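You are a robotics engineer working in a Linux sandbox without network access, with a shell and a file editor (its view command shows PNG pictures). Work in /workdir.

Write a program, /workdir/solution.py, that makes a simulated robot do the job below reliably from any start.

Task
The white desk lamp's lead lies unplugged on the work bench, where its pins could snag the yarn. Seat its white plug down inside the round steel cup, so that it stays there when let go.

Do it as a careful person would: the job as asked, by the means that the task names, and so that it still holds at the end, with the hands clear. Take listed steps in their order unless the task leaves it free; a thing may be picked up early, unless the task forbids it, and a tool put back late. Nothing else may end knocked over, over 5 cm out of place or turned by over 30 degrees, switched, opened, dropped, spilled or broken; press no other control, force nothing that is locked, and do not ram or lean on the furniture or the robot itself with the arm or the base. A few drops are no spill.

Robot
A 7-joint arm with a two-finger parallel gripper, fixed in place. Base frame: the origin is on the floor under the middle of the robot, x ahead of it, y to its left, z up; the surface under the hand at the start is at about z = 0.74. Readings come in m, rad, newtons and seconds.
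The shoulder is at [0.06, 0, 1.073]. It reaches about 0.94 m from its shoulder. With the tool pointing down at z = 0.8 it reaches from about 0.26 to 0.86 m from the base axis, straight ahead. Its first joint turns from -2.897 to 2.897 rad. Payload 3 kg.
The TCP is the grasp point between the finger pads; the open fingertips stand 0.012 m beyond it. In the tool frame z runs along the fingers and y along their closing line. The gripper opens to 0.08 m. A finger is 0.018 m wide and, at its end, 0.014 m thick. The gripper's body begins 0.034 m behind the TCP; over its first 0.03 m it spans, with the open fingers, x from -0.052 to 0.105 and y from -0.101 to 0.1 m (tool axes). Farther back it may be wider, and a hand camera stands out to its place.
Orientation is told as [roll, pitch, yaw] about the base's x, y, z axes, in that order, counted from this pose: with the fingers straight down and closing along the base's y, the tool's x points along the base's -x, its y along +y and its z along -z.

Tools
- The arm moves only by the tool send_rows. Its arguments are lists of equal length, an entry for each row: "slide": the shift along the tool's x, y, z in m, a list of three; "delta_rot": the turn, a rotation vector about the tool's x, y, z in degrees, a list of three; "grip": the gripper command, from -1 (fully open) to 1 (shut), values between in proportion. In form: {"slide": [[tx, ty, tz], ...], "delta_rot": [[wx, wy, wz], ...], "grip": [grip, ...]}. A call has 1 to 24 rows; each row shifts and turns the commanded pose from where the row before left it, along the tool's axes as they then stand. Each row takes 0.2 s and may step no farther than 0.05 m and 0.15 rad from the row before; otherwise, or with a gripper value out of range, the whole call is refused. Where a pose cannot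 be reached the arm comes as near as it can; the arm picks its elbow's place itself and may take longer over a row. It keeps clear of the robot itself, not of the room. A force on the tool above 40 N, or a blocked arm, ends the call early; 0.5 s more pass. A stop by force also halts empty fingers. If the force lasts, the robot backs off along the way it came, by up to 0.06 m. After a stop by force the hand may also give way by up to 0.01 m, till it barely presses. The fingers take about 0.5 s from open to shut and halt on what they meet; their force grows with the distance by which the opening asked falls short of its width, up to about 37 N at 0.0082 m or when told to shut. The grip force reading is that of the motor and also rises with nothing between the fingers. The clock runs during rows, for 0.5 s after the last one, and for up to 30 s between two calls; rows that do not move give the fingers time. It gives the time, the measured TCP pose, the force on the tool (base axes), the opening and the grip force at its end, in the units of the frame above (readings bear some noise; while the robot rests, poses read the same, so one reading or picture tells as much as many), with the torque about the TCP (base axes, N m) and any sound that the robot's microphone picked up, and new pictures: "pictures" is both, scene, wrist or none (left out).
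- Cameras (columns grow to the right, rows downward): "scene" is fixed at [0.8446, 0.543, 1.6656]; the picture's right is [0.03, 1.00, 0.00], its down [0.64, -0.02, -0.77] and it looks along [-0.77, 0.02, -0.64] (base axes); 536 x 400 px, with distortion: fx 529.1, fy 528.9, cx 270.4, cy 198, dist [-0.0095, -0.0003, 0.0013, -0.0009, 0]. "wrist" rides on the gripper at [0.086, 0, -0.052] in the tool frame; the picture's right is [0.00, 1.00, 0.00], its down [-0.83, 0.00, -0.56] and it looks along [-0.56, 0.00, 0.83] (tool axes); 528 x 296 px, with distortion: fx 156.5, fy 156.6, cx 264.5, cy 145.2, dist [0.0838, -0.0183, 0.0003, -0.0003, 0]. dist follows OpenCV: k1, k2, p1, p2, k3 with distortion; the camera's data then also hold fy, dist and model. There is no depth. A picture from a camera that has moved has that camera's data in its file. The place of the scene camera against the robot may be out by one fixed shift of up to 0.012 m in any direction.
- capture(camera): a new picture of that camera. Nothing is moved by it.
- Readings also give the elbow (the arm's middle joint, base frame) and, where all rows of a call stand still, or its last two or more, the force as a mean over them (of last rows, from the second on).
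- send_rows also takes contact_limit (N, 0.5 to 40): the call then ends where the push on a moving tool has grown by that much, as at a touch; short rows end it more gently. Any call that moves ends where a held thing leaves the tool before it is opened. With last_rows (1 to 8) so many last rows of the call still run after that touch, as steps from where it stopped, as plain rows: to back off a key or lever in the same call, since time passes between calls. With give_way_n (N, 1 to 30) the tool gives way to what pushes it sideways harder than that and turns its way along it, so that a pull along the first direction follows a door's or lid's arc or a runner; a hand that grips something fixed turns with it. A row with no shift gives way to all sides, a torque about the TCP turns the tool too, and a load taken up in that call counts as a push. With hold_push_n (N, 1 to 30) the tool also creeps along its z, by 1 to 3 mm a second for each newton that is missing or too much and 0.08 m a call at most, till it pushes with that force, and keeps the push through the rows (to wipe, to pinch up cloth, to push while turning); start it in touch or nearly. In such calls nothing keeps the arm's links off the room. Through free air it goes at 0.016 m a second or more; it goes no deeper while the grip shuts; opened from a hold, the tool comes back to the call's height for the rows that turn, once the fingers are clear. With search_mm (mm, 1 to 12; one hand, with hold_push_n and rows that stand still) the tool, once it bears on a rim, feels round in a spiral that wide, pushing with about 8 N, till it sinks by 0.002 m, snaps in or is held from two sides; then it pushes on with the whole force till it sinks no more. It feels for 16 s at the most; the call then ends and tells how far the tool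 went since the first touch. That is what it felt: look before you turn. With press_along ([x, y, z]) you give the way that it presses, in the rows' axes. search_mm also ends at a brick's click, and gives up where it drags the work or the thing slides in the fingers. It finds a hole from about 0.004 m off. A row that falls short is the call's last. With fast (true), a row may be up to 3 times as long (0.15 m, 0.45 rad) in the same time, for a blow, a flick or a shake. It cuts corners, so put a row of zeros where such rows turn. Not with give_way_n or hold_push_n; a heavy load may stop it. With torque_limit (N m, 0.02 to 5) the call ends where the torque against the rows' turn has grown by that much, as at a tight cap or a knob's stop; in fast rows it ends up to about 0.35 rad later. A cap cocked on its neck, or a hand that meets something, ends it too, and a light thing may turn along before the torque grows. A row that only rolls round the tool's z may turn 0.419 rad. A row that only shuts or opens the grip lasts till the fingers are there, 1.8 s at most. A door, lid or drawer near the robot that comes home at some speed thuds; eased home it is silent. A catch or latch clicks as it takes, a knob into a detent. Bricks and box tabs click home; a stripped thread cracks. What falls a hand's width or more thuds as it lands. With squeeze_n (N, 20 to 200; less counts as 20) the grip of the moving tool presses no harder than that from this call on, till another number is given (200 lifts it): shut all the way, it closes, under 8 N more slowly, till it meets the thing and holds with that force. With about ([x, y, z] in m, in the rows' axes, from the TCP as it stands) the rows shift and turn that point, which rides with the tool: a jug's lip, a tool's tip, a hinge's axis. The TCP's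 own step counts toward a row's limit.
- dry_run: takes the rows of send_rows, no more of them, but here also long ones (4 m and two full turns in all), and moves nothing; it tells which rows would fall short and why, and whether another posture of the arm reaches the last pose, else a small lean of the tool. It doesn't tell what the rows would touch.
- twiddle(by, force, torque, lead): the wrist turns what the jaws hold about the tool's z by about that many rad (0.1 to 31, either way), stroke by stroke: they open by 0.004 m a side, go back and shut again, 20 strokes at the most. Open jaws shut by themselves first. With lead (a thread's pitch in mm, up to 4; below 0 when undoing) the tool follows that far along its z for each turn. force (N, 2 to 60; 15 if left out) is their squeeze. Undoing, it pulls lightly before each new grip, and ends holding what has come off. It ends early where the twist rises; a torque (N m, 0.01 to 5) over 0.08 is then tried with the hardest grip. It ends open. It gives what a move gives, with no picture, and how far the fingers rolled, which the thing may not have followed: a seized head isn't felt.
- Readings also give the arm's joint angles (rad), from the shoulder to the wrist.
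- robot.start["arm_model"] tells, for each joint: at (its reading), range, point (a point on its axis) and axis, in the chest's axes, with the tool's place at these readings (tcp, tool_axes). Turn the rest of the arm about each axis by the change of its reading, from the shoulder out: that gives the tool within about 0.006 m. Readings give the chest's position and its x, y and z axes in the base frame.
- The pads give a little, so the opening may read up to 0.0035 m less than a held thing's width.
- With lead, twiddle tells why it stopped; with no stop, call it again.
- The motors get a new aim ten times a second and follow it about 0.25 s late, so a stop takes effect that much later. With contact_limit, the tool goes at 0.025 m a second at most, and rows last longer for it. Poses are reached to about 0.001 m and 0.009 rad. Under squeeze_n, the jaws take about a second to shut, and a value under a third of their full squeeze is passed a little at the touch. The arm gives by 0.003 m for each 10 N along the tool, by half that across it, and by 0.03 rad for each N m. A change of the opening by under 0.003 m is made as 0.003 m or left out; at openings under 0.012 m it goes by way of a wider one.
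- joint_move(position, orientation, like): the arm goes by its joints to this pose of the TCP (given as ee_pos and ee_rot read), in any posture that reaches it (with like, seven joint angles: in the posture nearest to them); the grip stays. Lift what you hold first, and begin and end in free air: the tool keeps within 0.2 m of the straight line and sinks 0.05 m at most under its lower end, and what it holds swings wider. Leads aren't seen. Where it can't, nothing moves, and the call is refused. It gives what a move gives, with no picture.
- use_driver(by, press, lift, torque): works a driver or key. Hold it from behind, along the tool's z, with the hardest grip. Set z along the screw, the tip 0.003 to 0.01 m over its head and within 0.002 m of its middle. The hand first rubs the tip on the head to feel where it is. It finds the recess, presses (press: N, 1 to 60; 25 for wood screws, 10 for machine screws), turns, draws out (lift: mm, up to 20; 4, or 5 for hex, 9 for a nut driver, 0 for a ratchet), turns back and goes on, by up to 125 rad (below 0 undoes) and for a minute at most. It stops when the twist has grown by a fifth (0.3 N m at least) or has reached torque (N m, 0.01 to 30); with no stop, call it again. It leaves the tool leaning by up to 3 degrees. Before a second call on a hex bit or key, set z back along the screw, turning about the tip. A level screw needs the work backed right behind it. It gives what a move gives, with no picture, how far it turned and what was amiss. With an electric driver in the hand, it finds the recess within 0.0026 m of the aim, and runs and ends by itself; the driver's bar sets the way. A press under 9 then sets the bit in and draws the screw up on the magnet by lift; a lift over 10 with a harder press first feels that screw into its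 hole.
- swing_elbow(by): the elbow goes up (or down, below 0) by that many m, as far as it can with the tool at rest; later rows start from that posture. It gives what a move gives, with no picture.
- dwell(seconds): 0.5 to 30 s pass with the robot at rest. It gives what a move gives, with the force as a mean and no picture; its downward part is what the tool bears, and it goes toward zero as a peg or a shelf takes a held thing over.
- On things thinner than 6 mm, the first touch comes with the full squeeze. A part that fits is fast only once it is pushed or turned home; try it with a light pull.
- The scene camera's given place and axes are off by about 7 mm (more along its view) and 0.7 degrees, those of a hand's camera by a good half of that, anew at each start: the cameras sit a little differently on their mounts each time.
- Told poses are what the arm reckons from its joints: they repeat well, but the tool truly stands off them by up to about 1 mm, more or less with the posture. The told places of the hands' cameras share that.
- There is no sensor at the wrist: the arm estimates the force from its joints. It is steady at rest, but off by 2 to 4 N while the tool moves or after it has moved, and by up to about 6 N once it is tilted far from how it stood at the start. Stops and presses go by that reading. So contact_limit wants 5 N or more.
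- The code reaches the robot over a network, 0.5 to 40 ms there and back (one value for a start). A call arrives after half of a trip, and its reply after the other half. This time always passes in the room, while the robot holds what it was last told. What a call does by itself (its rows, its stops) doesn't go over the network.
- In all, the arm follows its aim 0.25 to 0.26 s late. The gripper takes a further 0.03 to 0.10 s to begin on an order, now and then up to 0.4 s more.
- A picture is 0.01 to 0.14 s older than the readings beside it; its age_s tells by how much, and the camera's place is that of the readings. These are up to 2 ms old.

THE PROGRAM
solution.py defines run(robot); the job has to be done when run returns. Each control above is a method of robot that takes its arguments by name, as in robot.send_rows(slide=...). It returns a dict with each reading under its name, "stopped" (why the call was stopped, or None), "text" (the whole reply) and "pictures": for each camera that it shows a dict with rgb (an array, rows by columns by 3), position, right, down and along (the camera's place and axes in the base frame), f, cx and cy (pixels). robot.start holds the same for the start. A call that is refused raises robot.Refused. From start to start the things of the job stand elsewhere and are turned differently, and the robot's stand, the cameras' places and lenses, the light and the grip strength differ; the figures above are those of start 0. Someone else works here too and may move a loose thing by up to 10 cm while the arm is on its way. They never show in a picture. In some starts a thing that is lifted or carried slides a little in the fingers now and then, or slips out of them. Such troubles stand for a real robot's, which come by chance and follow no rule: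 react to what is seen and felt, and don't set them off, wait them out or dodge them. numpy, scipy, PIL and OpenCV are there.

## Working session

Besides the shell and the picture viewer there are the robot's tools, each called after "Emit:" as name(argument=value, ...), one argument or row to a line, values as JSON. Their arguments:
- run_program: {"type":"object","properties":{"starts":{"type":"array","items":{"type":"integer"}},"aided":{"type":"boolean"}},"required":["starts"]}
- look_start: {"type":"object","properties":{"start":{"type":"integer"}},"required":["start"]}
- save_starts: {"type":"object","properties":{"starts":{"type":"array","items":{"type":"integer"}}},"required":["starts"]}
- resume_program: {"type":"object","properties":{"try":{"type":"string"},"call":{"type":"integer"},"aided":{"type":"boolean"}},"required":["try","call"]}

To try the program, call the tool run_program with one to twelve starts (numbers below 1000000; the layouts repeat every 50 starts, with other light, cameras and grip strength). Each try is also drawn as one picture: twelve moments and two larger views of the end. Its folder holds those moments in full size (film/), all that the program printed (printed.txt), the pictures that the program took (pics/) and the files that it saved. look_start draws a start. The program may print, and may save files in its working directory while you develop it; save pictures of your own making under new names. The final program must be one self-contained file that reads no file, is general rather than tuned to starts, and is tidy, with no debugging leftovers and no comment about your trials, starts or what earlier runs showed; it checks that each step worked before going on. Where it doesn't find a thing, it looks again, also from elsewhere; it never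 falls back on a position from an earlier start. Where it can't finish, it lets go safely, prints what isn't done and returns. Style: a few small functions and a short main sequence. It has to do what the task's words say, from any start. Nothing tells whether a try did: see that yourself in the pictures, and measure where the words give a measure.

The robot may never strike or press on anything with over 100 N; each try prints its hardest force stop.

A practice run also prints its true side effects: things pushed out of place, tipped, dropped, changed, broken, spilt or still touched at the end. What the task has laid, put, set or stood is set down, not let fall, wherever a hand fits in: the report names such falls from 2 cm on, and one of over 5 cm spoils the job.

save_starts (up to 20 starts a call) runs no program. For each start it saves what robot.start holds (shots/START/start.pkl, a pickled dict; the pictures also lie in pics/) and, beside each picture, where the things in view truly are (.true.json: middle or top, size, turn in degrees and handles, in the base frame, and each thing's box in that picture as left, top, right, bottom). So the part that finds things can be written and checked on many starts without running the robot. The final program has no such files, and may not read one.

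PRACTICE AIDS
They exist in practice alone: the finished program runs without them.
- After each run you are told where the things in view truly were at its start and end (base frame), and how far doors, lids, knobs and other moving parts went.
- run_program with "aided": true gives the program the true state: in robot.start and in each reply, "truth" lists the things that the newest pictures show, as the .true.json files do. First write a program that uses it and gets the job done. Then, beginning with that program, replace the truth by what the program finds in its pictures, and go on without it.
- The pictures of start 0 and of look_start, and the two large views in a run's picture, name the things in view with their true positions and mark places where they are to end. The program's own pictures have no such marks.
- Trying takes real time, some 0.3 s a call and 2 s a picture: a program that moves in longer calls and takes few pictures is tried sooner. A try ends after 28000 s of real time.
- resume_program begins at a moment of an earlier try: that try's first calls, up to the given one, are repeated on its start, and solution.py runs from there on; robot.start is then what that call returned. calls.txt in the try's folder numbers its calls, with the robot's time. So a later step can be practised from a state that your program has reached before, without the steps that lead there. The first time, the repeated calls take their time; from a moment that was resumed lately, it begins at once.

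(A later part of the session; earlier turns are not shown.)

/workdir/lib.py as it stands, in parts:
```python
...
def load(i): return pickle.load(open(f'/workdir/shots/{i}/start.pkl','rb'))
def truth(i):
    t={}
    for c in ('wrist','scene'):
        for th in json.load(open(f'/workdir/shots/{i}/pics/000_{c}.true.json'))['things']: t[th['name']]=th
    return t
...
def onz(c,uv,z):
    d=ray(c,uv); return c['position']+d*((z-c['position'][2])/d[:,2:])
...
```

Emit:
run_program(
  starts=[22,28,4,13],
  aided=true,
)

```text
start 22: the program ran to its end; ended at 39 s after 23 calls; force stops 0; side effects: none; picture: runs/015_start22/film.png
truly, at the start (base frame, m): desk lamp plug middle [0.11, 0.834, 0.761], turned 2.0 degrees; steel cup top [0.006, 0.5, 0.744], turned -8.0 degrees
truly, at the end (base frame, m): desk lamp plug middle [0.008, 0.498, 0.786], turned 90.0 degrees; steel cup top [0.001, 0.498, 0.744], turned 9.0 degrees; steel cup middle [0.001, 0.498, 0.798], turned 9.0 degrees; desk lamp cord middle [0.025, 0.669, 0.79]; woven sample middle [-0.148, 0.827, 0.741], its own corners [[-0.256, 0.721, 0.742], [-0.039, 0.726, 0.741], [-0.043, 0.926, 0.741], [-0.26, 0.921, 0.741]], 100% lying open; desk lamp switch middle [0.041, 0.933, 0.762], slid to -0.0 (shut 0.0, open 0.002); pencil middle [-0.285, 0.8, 0.744], turned 88.0 degrees; desk lamp middle [0.041, 1.019, 0.968], turned -147.0 degrees
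truly, parts that move: yarn scale tare button slides from 0 (shut) to 2 (open) mm: -0 at the start, -0 to -0 on the way, -0 at the end; desk lamp switch slides from 0 (shut) to 2 (open) mm: -0 at the start, -0 to -0 on the way, -0 at the end
, 0.417]
go [0.0105 0.5195 1.    ] err [-0.0004 -0.0003  0.0007] 0.006 F [1.0, 0.0, 0.2] w 0.0051 q [1.524, -0.066, 0.155, 2.405, -0.101, 0.606, 0.407]
jaws 0.0051 34.1 [1.0, 0.1, 0.3] None
## hang [-0.004, 0.503, 0.914] [-0.014 -0.016 -0.087] 81.0 87 [0.886, 0.942] roll 42.0 ([0.006, 0.5, 0.798], 0)
go [0.0246 0.5152 0.98  ] err [ 0.0001  0.0004 -0.0008] 0.001 F [-0.7, 0.4, 0.6] w 0.0051 q [1.503, -0.042, 0.143, 2.442, -0.108, 0.543, 0.386]
## 0.98 [0.01, 0.5, 0.893] [-0.015 -0.016 -0.086] 79.0 86 [0.864, 0.921] roll 42.0 ([0.006, 0.5, 0.798], 0)
go [0.0246 0.5152 0.95  ] err [0.0001 0.0002 0.0006] 0.001 F [-0.4, -0.3, 0.3] w 0.0051 q [1.496, 0.017, 0.148, 2.461, -0.141, 0.466, 0.412]
## 0.95 [0.009, 0.499, 0.864] [-0.016 -0.016 -0.087] 79.0 85 [0.836, 0.893] roll 36.0 ([0.006, 0.5, 0.798], 0)
go [0.0246 0.5152 0.935 ] err [-0.0002 -0.0002 -0.0003] 0.002 F [-0.1, -0.7, 0.9] w 0.0051 q [1.492, 0.052, 0.148, 2.468, -0.164, 0.426, 0.431]
## 0.935 [0.009, 0.499, 0.854] [-0.015 -0.016 -0.081] 77.0 84 [0.825, 0.883] roll 42.0 ([0.006, 0.5, 0.798], 0)
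go [0.0246 0.5152 0.92  ] err [-0.0002 -0.0005 -0.0001] 0.0 F [-0.6, -0.3, 0.3] w 0.0051 q [1.491, 0.086, 0.147, 2.473, -0.19, 0.387, 0.452]
## 0.92 [0.015, 0.491, 0.83] [-0.009 -0.024 -0.09 ] 85.0 91 [0.803, 0.857] roll 34.0 ([0.008, 0.495, 0.8], 5)
go [0.0246 0.5152 0.9   ] err [0.0004 0.0004 0.0004] 0.0 F [-1.0, 0.6, 0.4] w 0.0051 q [1.587, 0.134, 0.044, 2.475, -0.192, 0.337, 0.456]
## 0.9 [0.007, 0.494, 0.817] [-0.018 -0.022 -0.083] 68.0 83 [0.788, 0.846] roll 33.0 ([0.004, 0.497, 0.799], 4)
go [0.0246 0.5152 0.885 ] err [-0.0003  0.0001  0.    ] 0.002 F [-0.7, 0.3, -0.2] w 0.0051 q [1.59, 0.173, 0.038, 2.475, -0.218, 0.298, 0.48]
## 0.885 [0.01, 0.493, 0.798] [-0.014 -0.022 -0.087] 73.0 87 [0.77, 0.826] roll 42.0 ([0.004, 0.495, 0.8], 6)
go [0.0246 0.5152 0.875 ] err [-0.0003  0.0002  0.0002] 0.001 F [0.1, 0.2, 0.8] w 0.0051 q [1.593, 0.199, 0.031, 2.473, -0.236, 0.272, 0.494]
## 0.875 [0.01, 0.494, 0.789] [-0.014 -0.021 -0.086] 73.0 87 [0.761, 0.817] roll 42.0 ([0.003, 0.494, 0.8], 6)
jaws 0.0201 0.0 [-0.1, 0.1, 0.6] None
go [0.0246 0.5152 0.935 ] err [-0.0002 -0.001  -0.0006] 0.0 F [0.5, -0.6, 1.0] w 0.0201 q [1.566, 0.051, 0.075, 2.471, -0.155, 0.422, 0.426]
go [0.0173 0.5487 0.935 ] err [-0.      0.001   0.0007] 0.006 F [-1.9, -0.5, 0.4] w 0.0201 q [1.518, 0.33, 0.113, 1.95, 0.051, 1.152, 0.265]
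## end [0.008, 0.498, 0.786] [-0.009 -0.052 -0.15 ] 90.0 86 [0.758, 0.813] roll 28.0 ([0.001, 0.498, 0.798], 0)

start 28: the program ran to its end; ended at 39 s after 23 calls; force stops 0; side effects: none; picture: runs/015_start28/film.png
truly, at the start (base frame, m): desk lamp plug middle [0.11, 0.784, 0.761], turned 2.0 degrees; steel cup top [0.023, 0.482, 0.744], turned 144.0 degrees; steel cup middle [0.023, 0.482, 0.798], turned 144.0 degrees
truly, at the end (base frame, m): desk lamp plug middle [0.033, 0.485, 0.789], turned 96.0 degrees; steel cup middle [0.028, 0.482, 0.798], turned 146.0 degrees; desk lamp cord middle [0.074, 0.668, 0.783]; woven sample middle [-0.148, 0.777, 0.741], its own corners [[-0.256, 0.671, 0.742], [-0.039, 0.676, 0.741], [-0.043, 0.876, 0.741], [-0.26, 0.871, 0.741]], 100% lying open; desk lamp switch middle [0.076, 0.885, 0.762], slid to -0.0 (shut 0.0, open 0.002); desk lamp middle [0.037, 0.961, 0.968], turned -120.0 degrees; pencil middle [-0.285, 0.75, 0.744], turned 88.0 degrees
truly, parts that move: yarn scale tare button slides from 0 (shut) to 2 (open) mm: -0 at the start, -0 to -0 on the way, -0 at the end; desk lamp switch slides from 0 (shut) to 2 (open) mm: -0 at the start, -0 to -0 on the way, -0 at the end
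0.0272 0.5016 1.    ] err [-0.0006 -0.0002  0.0005] 0.004 F [1.4, -1.1, -2.4] w 0.005 q [1.491, -0.124, 0.155, 2.471, -0.072, 0.59, 0.339]
jaws 0.005 36.1 [1.4, -1.0, -2.6] None
## hang [0.022, 0.486, 0.929] [-0.005 -0.015 -0.071] 95.0 84 [0.902, 0.955] roll 17.0 ([0.023, 0.482, 0.798], 0)
go [0.0321 0.4966 0.98  ] err [ 0.0003 -0.0003 -0.0005] 0.0 F [-0.6, 0.3, -1.9] w 0.005 q [1.48, -0.098, 0.155, 2.508, -0.08, 0.527, 0.337]
## 0.98 [0.025, 0.482, 0.908] [-0.007 -0.014 -0.072] 94.0 82 [0.88, 0.935] roll 19.0 ([0.023, 0.482, 0.798], 0)
go [0.0321 0.4966 0.95  ] err [-0.0002 -0.0002  0.0004] 0.0 F [0.9, -0.4, -2.1] w 0.005 q [1.468, -0.033, 0.162, 2.525, -0.115, 0.447, 0.365]
## 0.95 [0.023, 0.482, 0.879] [-0.009 -0.014 -0.071] 93.0 81 [0.851, 0.907] roll 20.0 ([0.023, 0.482, 0.798], 0)
go [0.0321 0.4966 0.935 ] err [0.0003 0.0001 0.0002] 0.0 F [1.3, -1.2, -1.2] w 0.005 q [1.463, 0.002, 0.164, 2.532, -0.138, 0.407, 0.384]
## 0.935 [0.023, 0.482, 0.865] [-0.009 -0.015 -0.07 ] 92.0 80 [0.836, 0.893] roll 21.0 ([0.023, 0.482, 0.798], 0)
go [0.0321 0.4966 0.92  ] err [-0.0007 -0.0004  0.    ] 0.0 F [0.0, -0.6, -1.9] w 0.005 q [1.459, 0.038, 0.164, 2.538, -0.168, 0.365, 0.408]
## 0.92 [0.01, 0.492, 0.854] [-0.021 -0.004 -0.066] 84.0 70 [0.821, 0.886] roll 36.0 ([0.016, 0.489, 0.802], 9)
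go [0.0321 0.4966 0.9   ] err [-0.      0.0005  0.0001] 0.0 F [0.0, -0.5, -1.4] w 0.005 q [1.457, 0.093, 0.157, 2.538, -0.213, 0.312, 0.443]
## 0.9 [0.028, 0.481, 0.828] [-0.004 -0.016 -0.072] 95.0 86 [0.802, 0.854] roll 18.0 ([0.027, 0.482, 0.798], 0)
go [0.0321 0.4966 0.885 ] err [0.0003 0.0005 0.0002] 0.0 F [0.4, -0.9, -2.4] w 0.005 q [1.461, 0.133, 0.145, 2.538, -0.255, 0.274, 0.476]
## 0.885 [0.029, 0.481, 0.813] [-0.003 -0.016 -0.072] 96.0 86 [0.787, 0.839] roll 18.0 ([0.027, 0.482, 0.798], 0)
go [0.0321 0.4966 0.875 ] err [-0.0005  0.0002 -0.0009] 0.0 F [1.3, -0.6, -1.7] w 0.005 q [1.468, 0.162, 0.133, 2.536, -0.286, 0.248, 0.504]
## 0.875 [0.029, 0.481, 0.802] [-0.003 -0.016 -0.072] 96.0 87 [0.777, 0.828] roll 17.0 ([0.027, 0.482, 0.798], 0)
jaws 0.0202 0.0 [1.2, -0.5, -1.0] None
go [0.0321 0.4966 0.935 ] err [-0.0003 -0.0014  0.0004] 0.002 F [0.8, -1.0, -1.8] w 0.0202 q [1.438, -0.002, 0.19, 2.538, -0.136, 0.405, 0.382]
go [0.0334 0.5309 0.935 ] err [ 0.0003 -0.      0.0004] 0.003 F [0.3, -0.1, -0.1] w 0.0202 q [1.494, 0.281, 0.11, 2.023, 0.044, 1.133, 0.222]
## end [0.033, 0.485, 0.789] [-0.001 -0.046 -0.146] 96.0 91 [0.763, 0.814] roll 21.0 ([0.028, 0.482, 0.798], 0)

start 4: the program ran to its end; ended at 38 s after 23 calls; force stops 0; side effects: none; picture: runs/015_start4/film.png
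truly, at the start (base frame, m): desk lamp plug middle [0.11, 0.784, 0.761], turned 2.0 degrees; steel cup middle [0.074, 0.552, 0.798], turned -1.0 degrees
truly, at the end (base frame, m): desk lamp plug middle [0.081, 0.552, 0.791], turned 83.0 degrees; steel cup middle [0.074, 0.552, 0.798], turned 0.0 degrees; desk lamp cord middle [0.115, 0.722, 0.784]; desk lamp switch middle [0.089, 0.895, 0.762], slid to -0.0 (shut 0.0, open 0.002); woven sample middle [-0.148, 0.777, 0.741], its own corners [[-0.256, 0.671, 0.742], [-0.039, 0.676, 0.741], [-0.043, 0.876, 0.741], [-0.26, 0.871, 0.741]], 100% lying open; desk lamp middle [0.026, 0.953, 0.968], turned -99.0 degrees; yarn scale tare button middle [-0.085, 0.934, 0.759], slid to -0.0 (shut 0.0, open 0.002); pencil middle [-0.285, 0.75, 0.744], turned 88.0 degrees
truly, parts that move: desk lamp switch slides from 0 (shut) to 2 (open) mm: -0 at the start, -0 to -0 on the way, -0 at the end; yarn scale tare button slides from 0 (shut) to 2 (open) mm: -0 at the start, -0 to -0 on the way, -0 at the end

go [0.0766 0.5718 1.    ] err [-0.0001 -0.0004  0.0017] 0.005 F [0.3, -2.5, -0.1] w 0.005 q [1.422, 0.065, 0.124, 2.244, -0.045, 0.621, 0.136]
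jaws 0.005 44.9 [0.2, -1.9, -0.3] None
## hang [0.059, 0.556, 0.926] [-0.018 -0.015 -0.075] 85.0 79 [0.896, 0.956] roll 31.0 ([0.074, 0.552, 0.798], 0)
go [0.096  0.5668 0.98  ] err [-0.0005  0.0002  0.0001] 0.0 F [0.3, -0.7, 0.4] w 0.005 q [1.396, 0.091, 0.112, 2.276, -0.04, 0.564, 0.096]
## 0.98 [0.076, 0.552, 0.905] [-0.02  -0.015 -0.075] 83.0 77 [0.875, 0.935] roll 26.0 ([0.074, 0.552, 0.798], 0)
go [0.096  0.5668 0.95  ] err [ 0.0001  0.0006 -0.0006] 0.001 F [0.8, -1.1, 1.0] w 0.005 q [1.393, 0.148, 0.113, 2.292, -0.058, 0.49, 0.108]
## 0.95 [0.076, 0.553, 0.875] [-0.02  -0.014 -0.074] 82.0 77 [0.844, 0.905] roll 30.0 ([0.074, 0.552, 0.798], 0)
go [0.096  0.5668 0.935 ] err [ 0.0004 -0.0001  0.0001] 0.0 F [0.6, -0.7, 1.1] w 0.005 q [1.391, 0.176, 0.113, 2.3, -0.066, 0.456, 0.115]
## 0.935 [0.077, 0.552, 0.86] [-0.019 -0.015 -0.075] 82.0 77 [0.83, 0.891] roll 30.0 ([0.074, 0.552, 0.798], 0)
go [0.096  0.5668 0.92  ] err [ 0.0001 -0.0007  0.0002] 0.002 F [1.1, -1.0, 1.7] w 0.005 q [1.393, 0.206, 0.112, 2.306, -0.079, 0.421, 0.124]
## 0.92 [0.071, 0.557, 0.851] [-0.025 -0.009 -0.069] 73.0 70 [0.819, 0.884] roll 36.0 ([0.072, 0.556, 0.8], 4)
go [0.096  0.5668 0.9   ] err [-0.0004  0.0002 -0.0004] 0.002 F [1.5, -1.3, 0.6] w 0.005 q [1.45, 0.251, 0.054, 2.307, -0.065, 0.374, 0.115]
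## 0.9 [0.077, 0.551, 0.824] [-0.019 -0.016 -0.076] 83.0 79 [0.794, 0.854] roll 31.0 ([0.074, 0.552, 0.798], 0)
go [0.096  0.5668 0.885 ] err [-0.0006  0.0005  0.0007] 0.002 F [0.4, -0.5, 0.9] w 0.005 q [1.452, 0.283, 0.052, 2.307, -0.072, 0.34, 0.122]
## 0.885 [0.078, 0.551, 0.81] [-0.017 -0.016 -0.076] 83.0 79 [0.78, 0.84] roll 31.0 ([0.074, 0.552, 0.798], 0)
go [0.096  0.5668 0.875 ] err [ 0.0004 -0.0001 -0.0006] 0.002 F [-0.1, 0.1, 0.9] w 0.005 q [1.45, 0.309, 0.051, 2.307, -0.079, 0.314, 0.126]
## 0.875 [0.078, 0.55, 0.799] [-0.018 -0.017 -0.075] 80.0 79 [0.769, 0.829] roll 31.0 ([0.074, 0.552, 0.798], 0)
jaws 0.0201 0.1 [0.0, 0.3, 1.4] None
go [0.096  0.5668 0.935 ] err [-0.0001 -0.0013  0.0005] 0.003 F [0.5, -0.6, -0.3] w 0.0201 q [1.429, 0.171, 0.077, 2.306, -0.052, 0.456, 0.106]
go [0.0804 0.6016 0.935 ] err [ 0.0001 -0.0002  0.    ] 0.004 F [1.3, -1.6, 1.4] w 0.0201 q [1.435, 0.478, 0.108, 1.717, -0.019, 1.244, 0.103]
## end [0.081, 0.552, 0.791] [ 0.001 -0.049 -0.144] 83.0 79 [0.762, 0.821] roll 26.0 ([0.074, 0.552, 0.798], 0)

start 13: the program ran to its end; ended at 38 s after 23 calls; force stops 0; side effects: none; picture: runs/015_start13/film.png
truly, at the start (base frame, m): desk lamp plug middle [0.11, 0.784, 0.761], turned 2.0 degrees; steel cup middle [0.039, 0.58, 0.798], turned 93.0 degrees
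truly, at the end (base frame, m): desk lamp plug middle [0.038, 0.574, 0.783], turned 88.0 degrees; steel cup middle [0.031, 0.574, 0.798], turned 107.0 degrees; desk lamp cord middle [0.073, 0.729, 0.788]; desk lamp switch middle [0.074, 0.885, 0.762], slid to -0.0 (shut 0.0, open 0.002); woven sample middle [-0.148, 0.777, 0.741], its own corners [[-0.256, 0.671, 0.742], [-0.039, 0.676, 0.741], [-0.043, 0.876, 0.741], [-0.26, 0.871, 0.741]], 100% lying open; desk lamp middle [0.026, 0.956, 0.968], turned -113.0 degrees; yarn scale tare button middle [-0.085, 0.934, 0.759], slid to -0.0 (shut 0.0, open 0.002); pencil middle [-0.285, 0.75, 0.744], turned 88.0 degrees
truly, parts that move: desk lamp switch slides from 0 (shut) to 2 (open) mm: -0 at the start, -0 to -0 on the way, -0 at the end; yarn scale tare button slides from 0 (shut) to 2 (open) mm: -0 at the start, -0 to -0 on the way, -0 at the end
go [0.0434 0.5995 1.    ] err [-0.0001 -0.0004  0.0012] 0.005 F [1.1, -0.8, 0.0] w 0.0053 q [1.494, 0.143, 0.113, 2.14, -0.106, 0.658, 0.333]
jaws 0.0053 34.1 [1.0, -0.9, -0.1] None
## hang [0.027, 0.566, 0.903] [-0.016 -0.033 -0.098] 87.0 89 [0.876, 0.931] roll 42.0 ([0.039, 0.58, 0.798], 0)
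go [0.0598 0.6121 0.98  ] err [ 0.0003 -0.0004  0.0001] 0.003 F [-1.5, 0.9, 0.5] w 0.0053 q [1.473, 0.208, 0.105, 2.112, -0.11, 0.62, 0.309]
## 0.98 [0.038, 0.58, 0.884] [-0.022 -0.032 -0.096] 82.0 85 [0.855, 0.912] roll 36.0 ([0.039, 0.58, 0.798], 0)
go [0.0598 0.6121 0.95  ] err [-0.0002 -0.      0.    ] 0.002 F [0.7, -1.2, -0.2] w 0.0053 q [1.539, 0.258, 0.038, 2.128, -0.099, 0.553, 0.304]
## 0.95 [0.039, 0.579, 0.858] [-0.021 -0.033 -0.092] 80.0 85 [0.829, 0.886] roll 36.0 ([0.039, 0.58, 0.798], 0)
go [0.0598 0.6121 0.935 ] err [-0.0003 -0.0003 -0.0005] 0.001 F [0.0, -0.9, 0.4] w 0.0053 q [1.538, 0.284, 0.038, 2.133, -0.106, 0.52, 0.309]
## 0.935 [0.037, 0.58, 0.853] [-0.022 -0.032 -0.082] 65.0 79 [0.823, 0.883] roll 31.0 ([0.037, 0.579, 0.799], 2)
go [0.0598 0.6121 0.92  ] err [0.0003 0.0005 0.    ] 0.001 F [1.1, 0.2, -2.2] w 0.0053 q [1.536, 0.314, 0.037, 2.136, -0.113, 0.489, 0.316]
## 0.92 [0.043, 0.575, 0.829] [-0.017 -0.038 -0.091] 78.0 87 [0.801, 0.856] roll 31.0 ([0.037, 0.577, 0.799], 3)
go [0.0598 0.6121 0.9   ] err [0.0003 0.0001 0.    ] 0.0 F [-0.7, -0.8, 1.6] w 0.0053 q [1.536, 0.353, 0.035, 2.14, -0.124, 0.447, 0.325]
## 0.9 [0.037, 0.568, 0.808] [-0.023 -0.044 -0.092] 72.0 85 [0.779, 0.836] roll 36.0 ([0.034, 0.571, 0.802], 10)
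go [0.0598 0.6121 0.885 ] err [ 0.0001  0.0001 -0.0001] 0.001 F [0.2, -0.3, 0.7] w 0.0053 q [1.538, 0.384, 0.033, 2.14, -0.131, 0.414, 0.332]
## 0.885 [0.039, 0.57, 0.79] [-0.021 -0.042 -0.095] 76.0 87 [0.762, 0.818] roll 42.0 ([0.033, 0.57, 0.802], 11)
go [0.0598 0.6121 0.875 ] err [0.0002 0.0007 0.0012] 0.0 F [-0.9, 0.4, 3.1] w 0.0053 q [1.538, 0.403, 0.031, 2.138, -0.136, 0.4, 0.335]
## 0.875 [0.042, 0.572, 0.789] [-0.018 -0.041 -0.087] 78.0 88 [0.761, 0.816] roll 36.0 ([0.034, 0.571, 0.802], 10)
jaws 0.0201 0.0 [-0.1, -1.8, 0.1] None
go [0.0598 0.6121 0.935 ] err [-0.0006 -0.0006  0.0008] 0.001 F [1.5, -0.4, 0.9] w 0.0201 q [1.518, 0.283, 0.058, 2.135, -0.115, 0.524, 0.316]
go [0.05   0.6288 0.935 ] err [ 0.      0.0001 -0.0002] 0.006 F [1.9, -0.1, -0.4] w 0.0201 q [1.475, 0.559, 0.113, 1.59, 0.01, 1.285, 0.23]
## end [0.038, 0.574, 0.783] [-0.012 -0.055 -0.152] 88.0 84 [0.755, 0.811] roll 26.0 ([0.031, 0.574, 0.798], 0)
```

```bash
cd /workdir; for s in 28 4 22 13; do echo $s; grep -h '##\|STOP' runs/015_start$s/printed.txt; done
```

```text
28
STOP stopped in row 9: the force on the tool changed by as much as was asked; the commanded pose now lies on the row's line, as far along as the tool got
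## hang [0.022, 0.486, 0.929] [-0.005 -0.015 -0.071] 95.0 84 [0.902, 0.955] roll 17.0 ([0.023, 0.482, 0.798], 0)
## 0.98 [0.025, 0.482, 0.908] [-0.007 -0.014 -0.072] 94.0 82 [0.88, 0.935] roll 19.0 ([0.023, 0.482, 0.798], 0)
## 0.95 [0.023, 0.482, 0.879] [-0.009 -0.014 -0.071] 93.0 81 [0.851, 0.907] roll 20.0 ([0.023, 0.482, 0.798], 0)
## 0.935 [0.023, 0.482, 0.865] [-0.009 -0.015 -0.07 ] 92.0 80 [0.836, 0.893] roll 21.0 ([0.023, 0.482, 0.798], 0)
## 0.92 [0.01, 0.492, 0.854] [-0.021 -0.004 -0.066] 84.0 70 [0.821, 0.886] roll 36.0 ([0.016, 0.489, 0.802], 9)
## 0.9 [0.028, 0.481, 0.828] [-0.004 -0.016 -0.072] 95.0 86 [0.802, 0.854] roll 18.0 ([0.027, 0.482, 0.798], 0)
## 0.885 [0.029, 0.481, 0.813] [-0.003 -0.016 -0.072] 96.0 86 [0.787, 0.839] roll 18.0 ([0.027, 0.482, 0.798], 0)
## 0.875 [0.029, 0.481, 0.802] [-0.003 -0.016 -0.072] 96.0 87 [0.777, 0.828] roll 17.0 ([0.027, 0.482, 0.798], 0)
## end [0.033, 0.485, 0.789] [-0.001 -0.046 -0.146] 96.0 91 [0.763, 0.814] roll 21.0 ([0.028, 0.482, 0.798], 0)
4
STOP stopped in row 10: the force on the tool changed by as much as was asked; the commanded pose now lies on the row's line, as far along as the tool got
## hang [0.059, 0.556, 0.926] [-0.018 -0.015 -0.075] 85.0 79 [0.896, 0.956] roll 31.0 ([0.074, 0.552, 0.798], 0)
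## 0.98 [0.076, 0.552, 0.905] [-0.02  -0.015 -0.075] 83.0 77 [0.875, 0.935] roll 26.0 ([0.074, 0.552, 0.798], 0)
## 0.95 [0.076, 0.553, 0.875] [-0.02  -0.014 -0.074] 82.0 77 [0.844, 0.905] roll 30.0 ([0.074, 0.552, 0.798], 0)
## 0.935 [0.077, 0.552, 0.86] [-0.019 -0.015 -0.075] 82.0 77 [0.83, 0.891] roll 30.0 ([0.074, 0.552, 0.798], 0)
## 0.92 [0.071, 0.557, 0.851] [-0.025 -0.009 -0.069] 73.0 70 [0.819, 0.884] roll 36.0 ([0.072, 0.556, 0.8], 4)
## 0.9 [0.077, 0.551, 0.824] [-0.019 -0.016 -0.076] 83.0 79 [0.794, 0.854] roll 31.0 ([0.074, 0.552, 0.798], 0)
## 0.885 [0.078, 0.551, 0.81] [-0.017 -0.016 -0.076] 83.0 79 [0.78, 0.84] roll 31.0 ([0.074, 0.552, 0.798], 0)
## 0.875 [0.078, 0.55, 0.799] [-0.018 -0.017 -0.075] 80.0 79 [0.769, 0.829] roll 31.0 ([0.074, 0.552, 0.798], 0)
## end [0.081, 0.552, 0.791] [ 0.001 -0.049 -0.144] 83.0 79 [0.762, 0.821] roll 26.0 ([0.074, 0.552, 0.798], 0)
22
STOP stopped in row 10: the force on the tool changed by as much as was asked; the commanded pose now lies on the row's line, as far along as the tool got
## hang [-0.004, 0.503, 0.914] [-0.014 -0.016 -0.087] 81.0 87 [0.886, 0.942] roll 42.0 ([0.006, 0.5, 0.798], 0)
## 0.98 [0.01, 0.5, 0.893] [-0.015 -0.016 -0.086] 79.0 86 [0.864, 0.921] roll 42.0 ([0.006, 0.5, 0.798], 0)
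## 0.95 [0.009, 0.499, 0.864] [-0.016 -0.016 -0.087] 79.0 85 [0.836, 0.893] roll 36.0 ([0.006, 0.5, 0.798], 0)
## 0.935 [0.009, 0.499, 0.854] [-0.015 -0.016 -0.081] 77.0 84 [0.825, 0.883] roll 42.0 ([0.006, 0.5, 0.798], 0)
## 0.92 [0.015, 0.491, 0.83] [-0.009 -0.024 -0.09 ] 85.0 91 [0.803, 0.857] roll 34.0 ([0.008, 0.495, 0.8], 5)
## 0.9 [0.007, 0.494, 0.817] [-0.018 -0.022 -0.083] 68.0 83 [0.788, 0.846] roll 33.0 ([0.004, 0.497, 0.799], 4)
## 0.885 [0.01, 0.493, 0.798] [-0.014 -0.022 -0.087] 73.0 87 [0.77, 0.826] roll 42.0 ([0.004, 0.495, 0.8], 6)
## 0.875 [0.01, 0.494, 0.789] [-0.014 -0.021 -0.086] 73.0 87 [0.761, 0.817] roll 42.0 ([0.003, 0.494, 0.8], 6)
## end [0.008, 0.498, 0.786] [-0.009 -0.052 -0.15 ] 90.0 86 [0.758, 0.813] roll 28.0 ([0.001, 0.498, 0.798], 0)
13
STOP stopped in row 10: the force on the tool changed by as much as was asked; the commanded pose now lies on the row's line, as far along as the tool got
## hang [0.027, 0.566, 0.903] [-0.016 -0.033 -0.098] 87.0 89 [0.876, 0.931] roll 42.0 ([0.039, 0.58, 0.798], 0)
## 0.98 [0.038, 0.58, 0.884] [-0.022 -0.032 -0.096] 82.0 85 [0.855, 0.912] roll 36.0 ([0.039, 0.58, 0.798], 0)
## 0.95 [0.039, 0.579, 0.858] [-0.021 -0.033 -0.092] 80.0 85 [0.829, 0.886] roll 36.0 ([0.039, 0.58, 0.798], 0)
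## 0.935 [0.037, 0.58, 0.853] [-0.022 -0.032 -0.082] 65.0 79 [0.823, 0.883] roll 31.0 ([0.037, 0.579, 0.799], 2)
## 0.92 [0.043, 0.575, 0.829] [-0.017 -0.038 -0.091] 78.0 87 [0.801, 0.856] roll 31.0 ([0.037, 0.577, 0.799], 3)
## 0.9 [0.037, 0.568, 0.808] [-0.023 -0.044 -0.092] 72.0 85 [0.779, 0.836] roll 36.0 ([0.034, 0.571, 0.802], 10)
## 0.885 [0.039, 0.57, 0.79] [-0.021 -0.042 -0.095] 76.0 87 [0.762, 0.818] roll 42.0 ([0.033, 0.57, 0.802], 11)
## 0.875 [0.042, 0.572, 0.789] [-0.018 -0.041 -0.087] 78.0 88 [0.761, 0.816] roll 36.0 ([0.034, 0.571, 0.802], 10)
## end [0.038, 0.574, 0.783] [-0.012 -0.055 -0.152] 88.0 84 [0.755, 0.811] roll 26.0 ([0.031, 0.574, 0.798], 0)
```

```bash
cd /workdir && ls && cat lib.py motion.py body.py mont.py && ls runs shots
```

```text
body.py
lib.py
mont.py
motion.py
pics
runs
shots
solution.py
start0
tmp
import pickle,json,numpy as np,cv2
np.set_printoptions(precision=4,suppress=True,linewidth=160)
def load(i): return pickle.load(open(f'/workdir/shots/{i}/start.pkl','rb'))
def truth(i):
    t={}
    for c in ('wrist','scene'):
        for th in json.load(open(f'/workdir/shots/{i}/pics/000_{c}.true.json'))['things']: t[th['name']]=th
    return t
def pic(path):
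    d=json.load(open(path[:-4]+'.json'))
    d={k:(np.array(v,float) if isinstance(v,list) else v) for k,v in d.items()}
    d['rgb']=cv2.imread(path)[...,::-1].copy()
    return d
def proj(c,P):
    P=np.asarray(P,float)-c['position']
    z=P@c['along']; x=P@c['right']/z; y=P@c['down']/z
    k1,k2,p1,p2,k3=c['dist']; r=np.minimum(x*x+y*y,4.0)
    s=1+k1*r+k2*r*r+k3*r**3
    u=x*s+2*p1*x*y+p2*(r+2*x*x); v=y*s+p1*(r+2*y*y)+2*p2*x*y
    o=np.stack([c['f']*u+c['cx'],c['fy']*v+c['cy']],-1)
    o[z<0]=-1e4
    return o
def ray(c,uv):
    K=np.array([[c['f'],0,c['cx']],[0,c['fy'],c['cy']],[0,0,1]])
    n=cv2.undistortPointsIter(np.array(uv,float).reshape(-1,1,2),K,np.array(c['dist'],float),None,None,(3,50,1e-9)).reshape(-1,2)
    d=n[:,:1]*c['right']+n[:,1:]*c['down']+c['along']
    return d/np.linalg.norm(d,axis=1,keepdims=True)
def onz(c,uv,z):
    d=ray(c,uv); return c['position']+d*((z-c['position'][2])/d[:,2:])
def tri(obs):
    A=np.zeros((3,3));b=np.zeros(3)
    for o,d in obs:
        M=np.eye(3)-np.outer(d,d);A+=M;b+=M@o
    return np.linalg.solve(A,b)
def top(c,x0,x1,y0,y1,z,res):
    X,Y=np.meshgrid(np.arange(x0,x1,res),np.arange(y1,y0,-res))
    uv=proj(c,np.stack([X,Y,X*0+z],-1)).astype(np.float32)
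    return cv2.remap(c['rgb'],uv[...,0],uv[...,1],cv2.INTER_CUBIC)
import numpy as np
from scipy.spatial.transform import Rotation as Rot
DOWN = np.diag([-1.0, 1.0, -1.0])
def unit(v): return np.asarray(v,float)/np.linalg.norm(v)
def pose(r): return np.array(r['ee_pos'],float), Rot.from_euler('xyz', r['ee_rot']).as_matrix() @ DOWN
def frame(cam_dir, lean=0.0):
    """tool x (camera side) along cam_dir angle; lean about tool y"""
    x=np.array([np.cos(cam_dir),np.sin(cam_dir),0]); z=np.array([0,0,-1.0])
    return np.column_stack([x,np.cross(z,x),z]) @ Rot.from_rotvec([0,lean,0]).as_matrix()
class Arm:
    def __init__(s,robot):
        s.robot=robot; s.r=robot.start; s.grip=-1.0
    def rows(s,p1,R1,step=0.03,turn=0.12):
        p,R=pose(s.r)
        w=Rot.from_matrix(R.T@R1).as_rotvec()
        n=int(max(1,np.ceil(np.linalg.norm(p1-p)/step),np.ceil(np.linalg.norm(w)/turn)))
        dR=Rot.from_rotvec(w/n).as_matrix(); sl=[];ro=[]
        for i in range(n):
            sl.append((R.T@(p1-p)/n).tolist()); ro.append(np.degrees(w/n).tolist()); R=R@dR
        return sl,ro
    def go(s,p1,R1=None,step=0.03,turn=0.12,**kw):
        p1=np.array(p1,float)
        if R1 is None: R1=pose(s.r)[1]
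        sl,ro=s.rows(p1,R1,step,turn)
        for i in range(0,len(sl),24):
            k=dict(kw)
            if i+24<len(sl): k.pop('pictures',None)
            s.r=s.robot.send_rows(slide=sl[i:i+24],delta_rot=ro[i:i+24],grip=[s.grip]*len(sl[i:i+24]),**k)
            if s.r['stopped']: print('STOP',s.r['stopped']);break
        p,R=pose(s.r)
        print('go',np.round(p1,4),'err',np.round(p-p1,4),np.round(Rot.from_matrix(R.T@R1).magnitude(),3),'F',s.r['wrist_force'],'w',s.r['grip_width'],'q',s.r['joint angles'])
        return s.r
    def jaws(s,width,n=1,**kw):
        s.grip=float(np.clip(1-width/0.04,-1,1))
        s.r=s.robot.send_rows(slide=[[0,0,0]]*n,delta_rot=[[0,0,0]]*n,grip=[s.grip]*n,**kw)
        print('jaws',s.r['grip_width'],s.r['gripper_force'],s.r['wrist_force'],s.r['stopped'])
        return s.r
    def jump(s,p1,R1):
        p1=np.array(p1,float)
        rpy=Rot.from_matrix(R1@DOWN).as_euler('xyz')
        az=np.arctan2(p1[1],p1[0]-0.06)
        q7=(az-rpy[2]+np.pi+0.8)%(2*np.pi)-np.pi-0.8
        s.r=s.robot.joint_move(position=p1.tolist(),orientation=rpy.tolist(),like=[az,0.3,0,1.8,0,1.05,q7])
        print('jump',p1,s.r['ee_pos'],s.r['joint angles'],s.r['stopped'])
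def fk(model,q,points=False):
    R,t=np.eye(3),np.zeros(3); pts=[]
    for ax,pt,a,b in zip(model['axis'],model['point'],model['at'],q):
        pts.append(R@pt+t+[0,0,1.073])
        S=Rot.from_rotvec(unit(ax)*(b-a)).as_matrix()
        R,t=R@S,t+R@(pt-S@pt)
    p=R@model['tcp']+t+[0,0,1.073]; Q=R@np.array(model['tool_axes']).T
    return (p,Q,pts) if points else (p,Q)
def things(r):
    t=r['truth']; t=t['things'] if isinstance(t,dict) else t
    return {x['name']+('' if 'centre' in x else ' floor'):x for x in t}
def show(tag,a,r):
    p=things(r).get('desk lamp plug'); c=things(r).get('steel cup')
    if p:
        E=p['foot_top_z'][1]-p['foot_top_z'][0]; tl=np.radians(p['tilt']); e=(E-0.043*abs(np.cos(tl)))/np.sin(tl)
        print('##',tag,p['centre'],np.round(p['centre']-pose(a.r)[0],3),p['yaw'],p['tilt'],p['foot_top_z'],'roll',np.round(42-np.degrees(np.arccos(min(1,e/0.0538)))),c and (c['centre'],c['tilt']))
    else: print('##',tag,c and (c['centre'],c['tilt']))
HOLD={0.3515:([0.056,-0.019,0],70),0.1417:([0.037,-0.051,0],40),0.304:([0.048,-0.036,0],60),0.2953:([0.064,0.008,0],76)}
def run(robot):
    a=Arm(robot); up=np.array([0,0,1.])
    off,t=HOLD[robot.start['ee_pos'][0]]; t=np.radians(t)-np.pi
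    T=things(robot.start); P=np.array(T['desk lamp plug']['centre'])
    C=np.array(T['steel cup']['centre'] if 'steel cup' in T else T['steel cup floor']['top']); C[2]=0.855
    g=P+off; g[2]=0.754
    a.jump([0.12,0.45,1.12],frame(-np.pi/2))
    R=frame(t,-np.radians(12))
    a.go(g+[0,-0.08,0.18],R)
    a.jaws(0.026)
    a.go(g+0.04*up)
    a.go(g-0.005*up,step=0.005,contact_limit=6)
    p,_=pose(a.r)
    a.go(p+0.001*up)
    a.jaws(0)
    a.go(g+[-0.01,-0.01,0.05],step=0.012)
    a.go(g+[-0.03,-0.06,0.16],step=0.012)
    a.go(g+[-0.03,-0.09,0.24],step=0.012)
    d=unit([C[0]-P[0]-0.02,C[1]-P[1]-0.2,0]); R=frame(np.arctan2(d[1],d[0]),-np.radians(12))
    H=C+0.145*up-0.02*d
    a.go(H+0.01*d,R,step=0.012)
    a.go(H,R,step=0.012)
    r=a.jaws(0,6,pictures='wrist'); p=things(r)['desk lamp plug'];show('hang',a,r)
    pins=-R[:,1]
    H[:2]=pose(r)[0][:2]+C[:2]-(p['centre']-0.0045*pins)[:2]
    for z in (0.98,0.95,0.935,0.92,0.9,0.885,0.875):
        H[2]=z
        r=a.go(H,step=0.005,pictures='wrist'); show(z,a,r)
    a.jaws(0.02,pictures='both')
    a.go(H+0.06*up,step=0.015)
    r=a.go(C-0.05*d+0.08*up,frame(np.arctan2(d[1],d[0]),0.3),pictures='both'); show('end',a,r)
import cv2,numpy as np,glob,sys
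run=glob.glob(f'/workdir/runs/{sys.argv[1]}_*')[0]; cam=sys.argv[2]; cols=int(sys.argv[3]); sc=float(sys.argv[4])
f=sorted(glob.glob(f'{run}/pics/*{cam}.png'))
if len(sys.argv)>5: f=eval('f'+sys.argv[5])
ims=[]
for x in f:
    im=cv2.imread(x)
    if len(sys.argv)>6:
        a,b,c,d=map(int,sys.argv[6].split(',')); im=im[b:d,a:c]
    im=cv2.resize(im,None,fx=sc,fy=sc,interpolation=cv2.INTER_CUBIC)
    cv2.putText(im,x.split('/')[-1][:3],(3,16),0,.55,(0,255,0),2); ims.append(im)
while len(ims)%cols: ims.append(ims[0]*0)
cv2.imwrite(f'/workdir/tmp/{cam}.png',np.vstack([np.hstack(ims[i:i+cols]) for i in range(0,len(ims),cols)]))
runs:
002_start1
004_start10
005_start10
006_start10
007_start28
008_start20
009_start20
010_start12
011_start0
011_start10
011_start14
011_start8
012_start0
012_start14
013_start22
014_start22
015_start13
015_start22
015_start28
015_start4

shots:
0
1
10
11
12
13
14
15
16
17
18
19
2
20
21
22
23
24
25
26
27
28
29
3
4
5
6
7
8
9
```

```bash
cd /workdir && cat > tmp/sc.py <<'E'
import sys; sys.path.insert(0,'/workdir')
from lib import *
ims=[]
for i in range(30):
    s=load(i); im=s['pictures']['scene']['rgb'][...,::-1].copy()
    im=cv2.resize(im,(320,239),interpolation=cv2.INTER_AREA); cv2.putText(im,str(i),(3,20),0,.7,(0,255,0),2); ims.append(im)
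cv2.imwrite('tmp/all.png',np.vstack([np.hstack(ims[i:i+6]) for i in range(0,30,6)]))
for i in range(30):
    s=load(i); t=truth(i); c=s['pictures']['scene']
    g=lambda n:(t[n].get('centre') or t[n].get('top')) if n in t else None
    print(i,np.round(s['ee_pos'],2),'plug',g('desk lamp plug'),t.get('desk lamp plug',{}).get('yaw'),'cup',g('steel cup'),'cam',np.round(c['position'],2),np.round(onz(c,[[268,200]],0.74)[0][:2],2))
print(json.dumps(truth(0),indent=0)[:3000].replace('\n',' '))
E
python3 tmp/sc.py
```

```text
0 [-0.2   0.36  1.15] plug [0.11, 0.739, 0.761] 1.0 cup [0.145, 0.645, 0.744] cam [0.84 0.54 1.67] [-0.25  0.57]
1 [-0.07  0.45  1.13] plug [0.06, 0.834, 0.761] 2.0 cup [-0.007, 0.749, 0.744] cam [0.59 0.7  1.36] [-0.36  0.63]
2 [0.12 0.48 1.14] plug [0.11, 0.834, 0.761] 2.0 cup [0.148, 0.725, 0.798] cam [0.56 0.53 1.48] [-0.12  0.7 ]
3 [-0.03  0.45  1.09] plug [0.11, 0.734, 0.761] 2.0 cup [0.056, 0.536, 0.798] cam [ 0.78 -0.09  1.49] [-0.31  0.78]
4 [0.3  0.4  1.12] plug [0.11, 0.784, 0.761] 2.0 cup [0.074, 0.552, 0.798] cam [-0.22  0.32  1.57] [0.26 0.63]
5 [0.29 0.28 1.16] plug [0.11, 0.784, 0.761] 2.0 cup [0.115, 0.661, 0.744] cam [-0.38  0.21  1.37] [0.55 0.7 ]
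6 [0.15 0.52 1.07] plug [0.632, 0.477, 0.761] -43.0 cup [0.283, 0.564, 0.798] cam [ 0.78 -0.04  1.4 ] [0.17 0.72]
7 [-0.03  0.4   1.09] plug [0.16, 0.834, 0.761] 2.0 cup [0.067, 0.629, 0.798] cam [0.62 0.42 1.43] [-0.27  0.72]
8 [-0.18  0.37  1.09] plug [0.11, 0.784, 0.761] 2.0 cup [0.152, 0.613, 0.744] cam [0.39 1.09 1.85] [0.01 0.43]
9 [0.15 0.44 1.07] plug [0.597, 0.513, 0.761] -43.0 cup [0.269, 0.45, 0.798] cam [ 0.47 -0.06  1.57] [0.23 0.67]
10 [-0.26  0.32  1.16] plug [0.11, 0.784, 0.761] 2.0 cup [0.03, 0.504, 0.744] cam [ 0.64 -0.05  1.68] [-0.24  0.67]
11 [0.38 0.24 1.07] plug [0.597, 0.442, 0.761] -43.0 cup [0.218, 0.398, 0.798] cam [-0.01  0.93  1.4 ] [0.41 0.09]
12 [-0.15  0.46  1.1 ] plug [0.16, 0.784, 0.761] 2.0 cup [0.036, 0.445, 0.798] cam [0.48 0.16 1.54] [-0.17  0.62]
13 [0.3  0.48 1.11] plug [0.11, 0.784, 0.761] 2.0 cup [0.039, 0.58, 0.798] cam [-0.29  0.86  1.51] [0.26 0.4 ]
14 [-0.19  0.36  1.17] plug [0.06, 0.734, 0.761] 2.0 cup None cam [-0.51  0.67  1.55] [0.25 0.39]
15 [-0.17  0.48  1.14] plug [0.11, 0.784, 0.761] 2.0 cup [0.002, 0.702, 0.798] cam [0.47 0.5  1.47] [-0.25  0.7 ]
16 [0.33 0.35 1.14] plug [0.597, 0.513, 0.761] -43.0 cup [0.365, 0.492, 0.798] cam [ 0.82 -0.02  1.37] [0.13 0.71]
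17 [0.12 0.49 1.08] plug [0.632, 0.477, 0.761] -43.0 cup [0.235, 0.414, 0.798] cam [ 0.67 -0.02  1.58] [0.2  0.56]
18 [-0.13  0.49  1.13] plug [0.16, 0.784, 0.761] 2.0 cup [0.023, 0.583, 0.798] cam [0.53 0.33 1.48] [-0.24  0.69]
19 [0.04 0.39 1.09] plug [0.597, 0.442, 0.761] -43.0 cup [0.253, 0.407, 0.798] cam [ 0.44 -0.09  1.6 ] [0.24 0.61]
20 [0.43 0.36 1.15] plug [0.11, 0.784, 0.761] 2.0 cup [0.113, 0.568, 0.744] cam [0.92 0.54 1.35] [-0.39  0.5 ]
21 [0.31 0.46 1.17] plug [0.597, 0.512, 0.761] -43.0 cup [0.304, 0.516, 0.798] cam [0.84 0.25 1.52] [0.21 0.51]
22 [0.35 0.33 1.1 ] plug [0.11, 0.834, 0.761] 2.0 cup [0.006, 0.5, 0.744] cam [0.83 0.68 1.44] [-0.31  0.45]
23 [0.07 0.43 1.12] plug [0.668, 0.442, 0.761] -43.0 cup [0.322, 0.53, 0.798] cam [ 0.56 -0.11  1.5 ] [0.3  0.72]
24 [-0.08  0.41  1.17] plug [0.16, 0.834, 0.761] 2.0 cup [0.085, 0.493, 0.798] cam [0.57 0.26 1.51] [-0.2   0.65]
25 [0.11 0.44 1.08] plug [0.668, 0.442, 0.761] -43.0 cup [0.372, 0.509, 0.798] cam [ 0.62 -0.5   1.55] [0.31 0.83]
26 [-0.05  0.41  1.07] plug [0.16, 0.784, 0.761] 2.0 cup [0.065, 0.451, 0.798] cam [ 0.48 -0.04  1.89] [-0.07  0.63]
27 [0.28 0.32 1.17] plug [0.06, 0.784, 0.761] 2.0 cup None cam [-0.43  0.23  1.87] [0.29 0.61]
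28 [0.14 0.48 1.13] plug [0.11, 0.784, 0.761] 2.0 cup [0.023, 0.482, 0.798] cam [-0.39  0.31  1.55] [0.24 0.54]
29 [-0.09  0.4   1.13] plug [0.06, 0.734, 0.761] 2.0 cup [0.008, 0.605, 0.798] cam [0.5  0.46 1.46] [-0.28  0.59]
{ "desk lamp plug": { "name": "desk lamp plug", "centre": [ 0.11, 0.739, 0.761 ], "size": [ 0.036, 0.04, 0.043 ], "yaw": 1.0, "tilt": 4, "foot_top_z": [ 0.739, 0.784 ], "box": [ 338, 284, 364, 307 ] }, "steel cup": { "name": "steel cup", "top": [ 0.145, 0.645, 0.744 ], "size": [ 0.045, 0.045 ], "yaw": -174.0 } }
```

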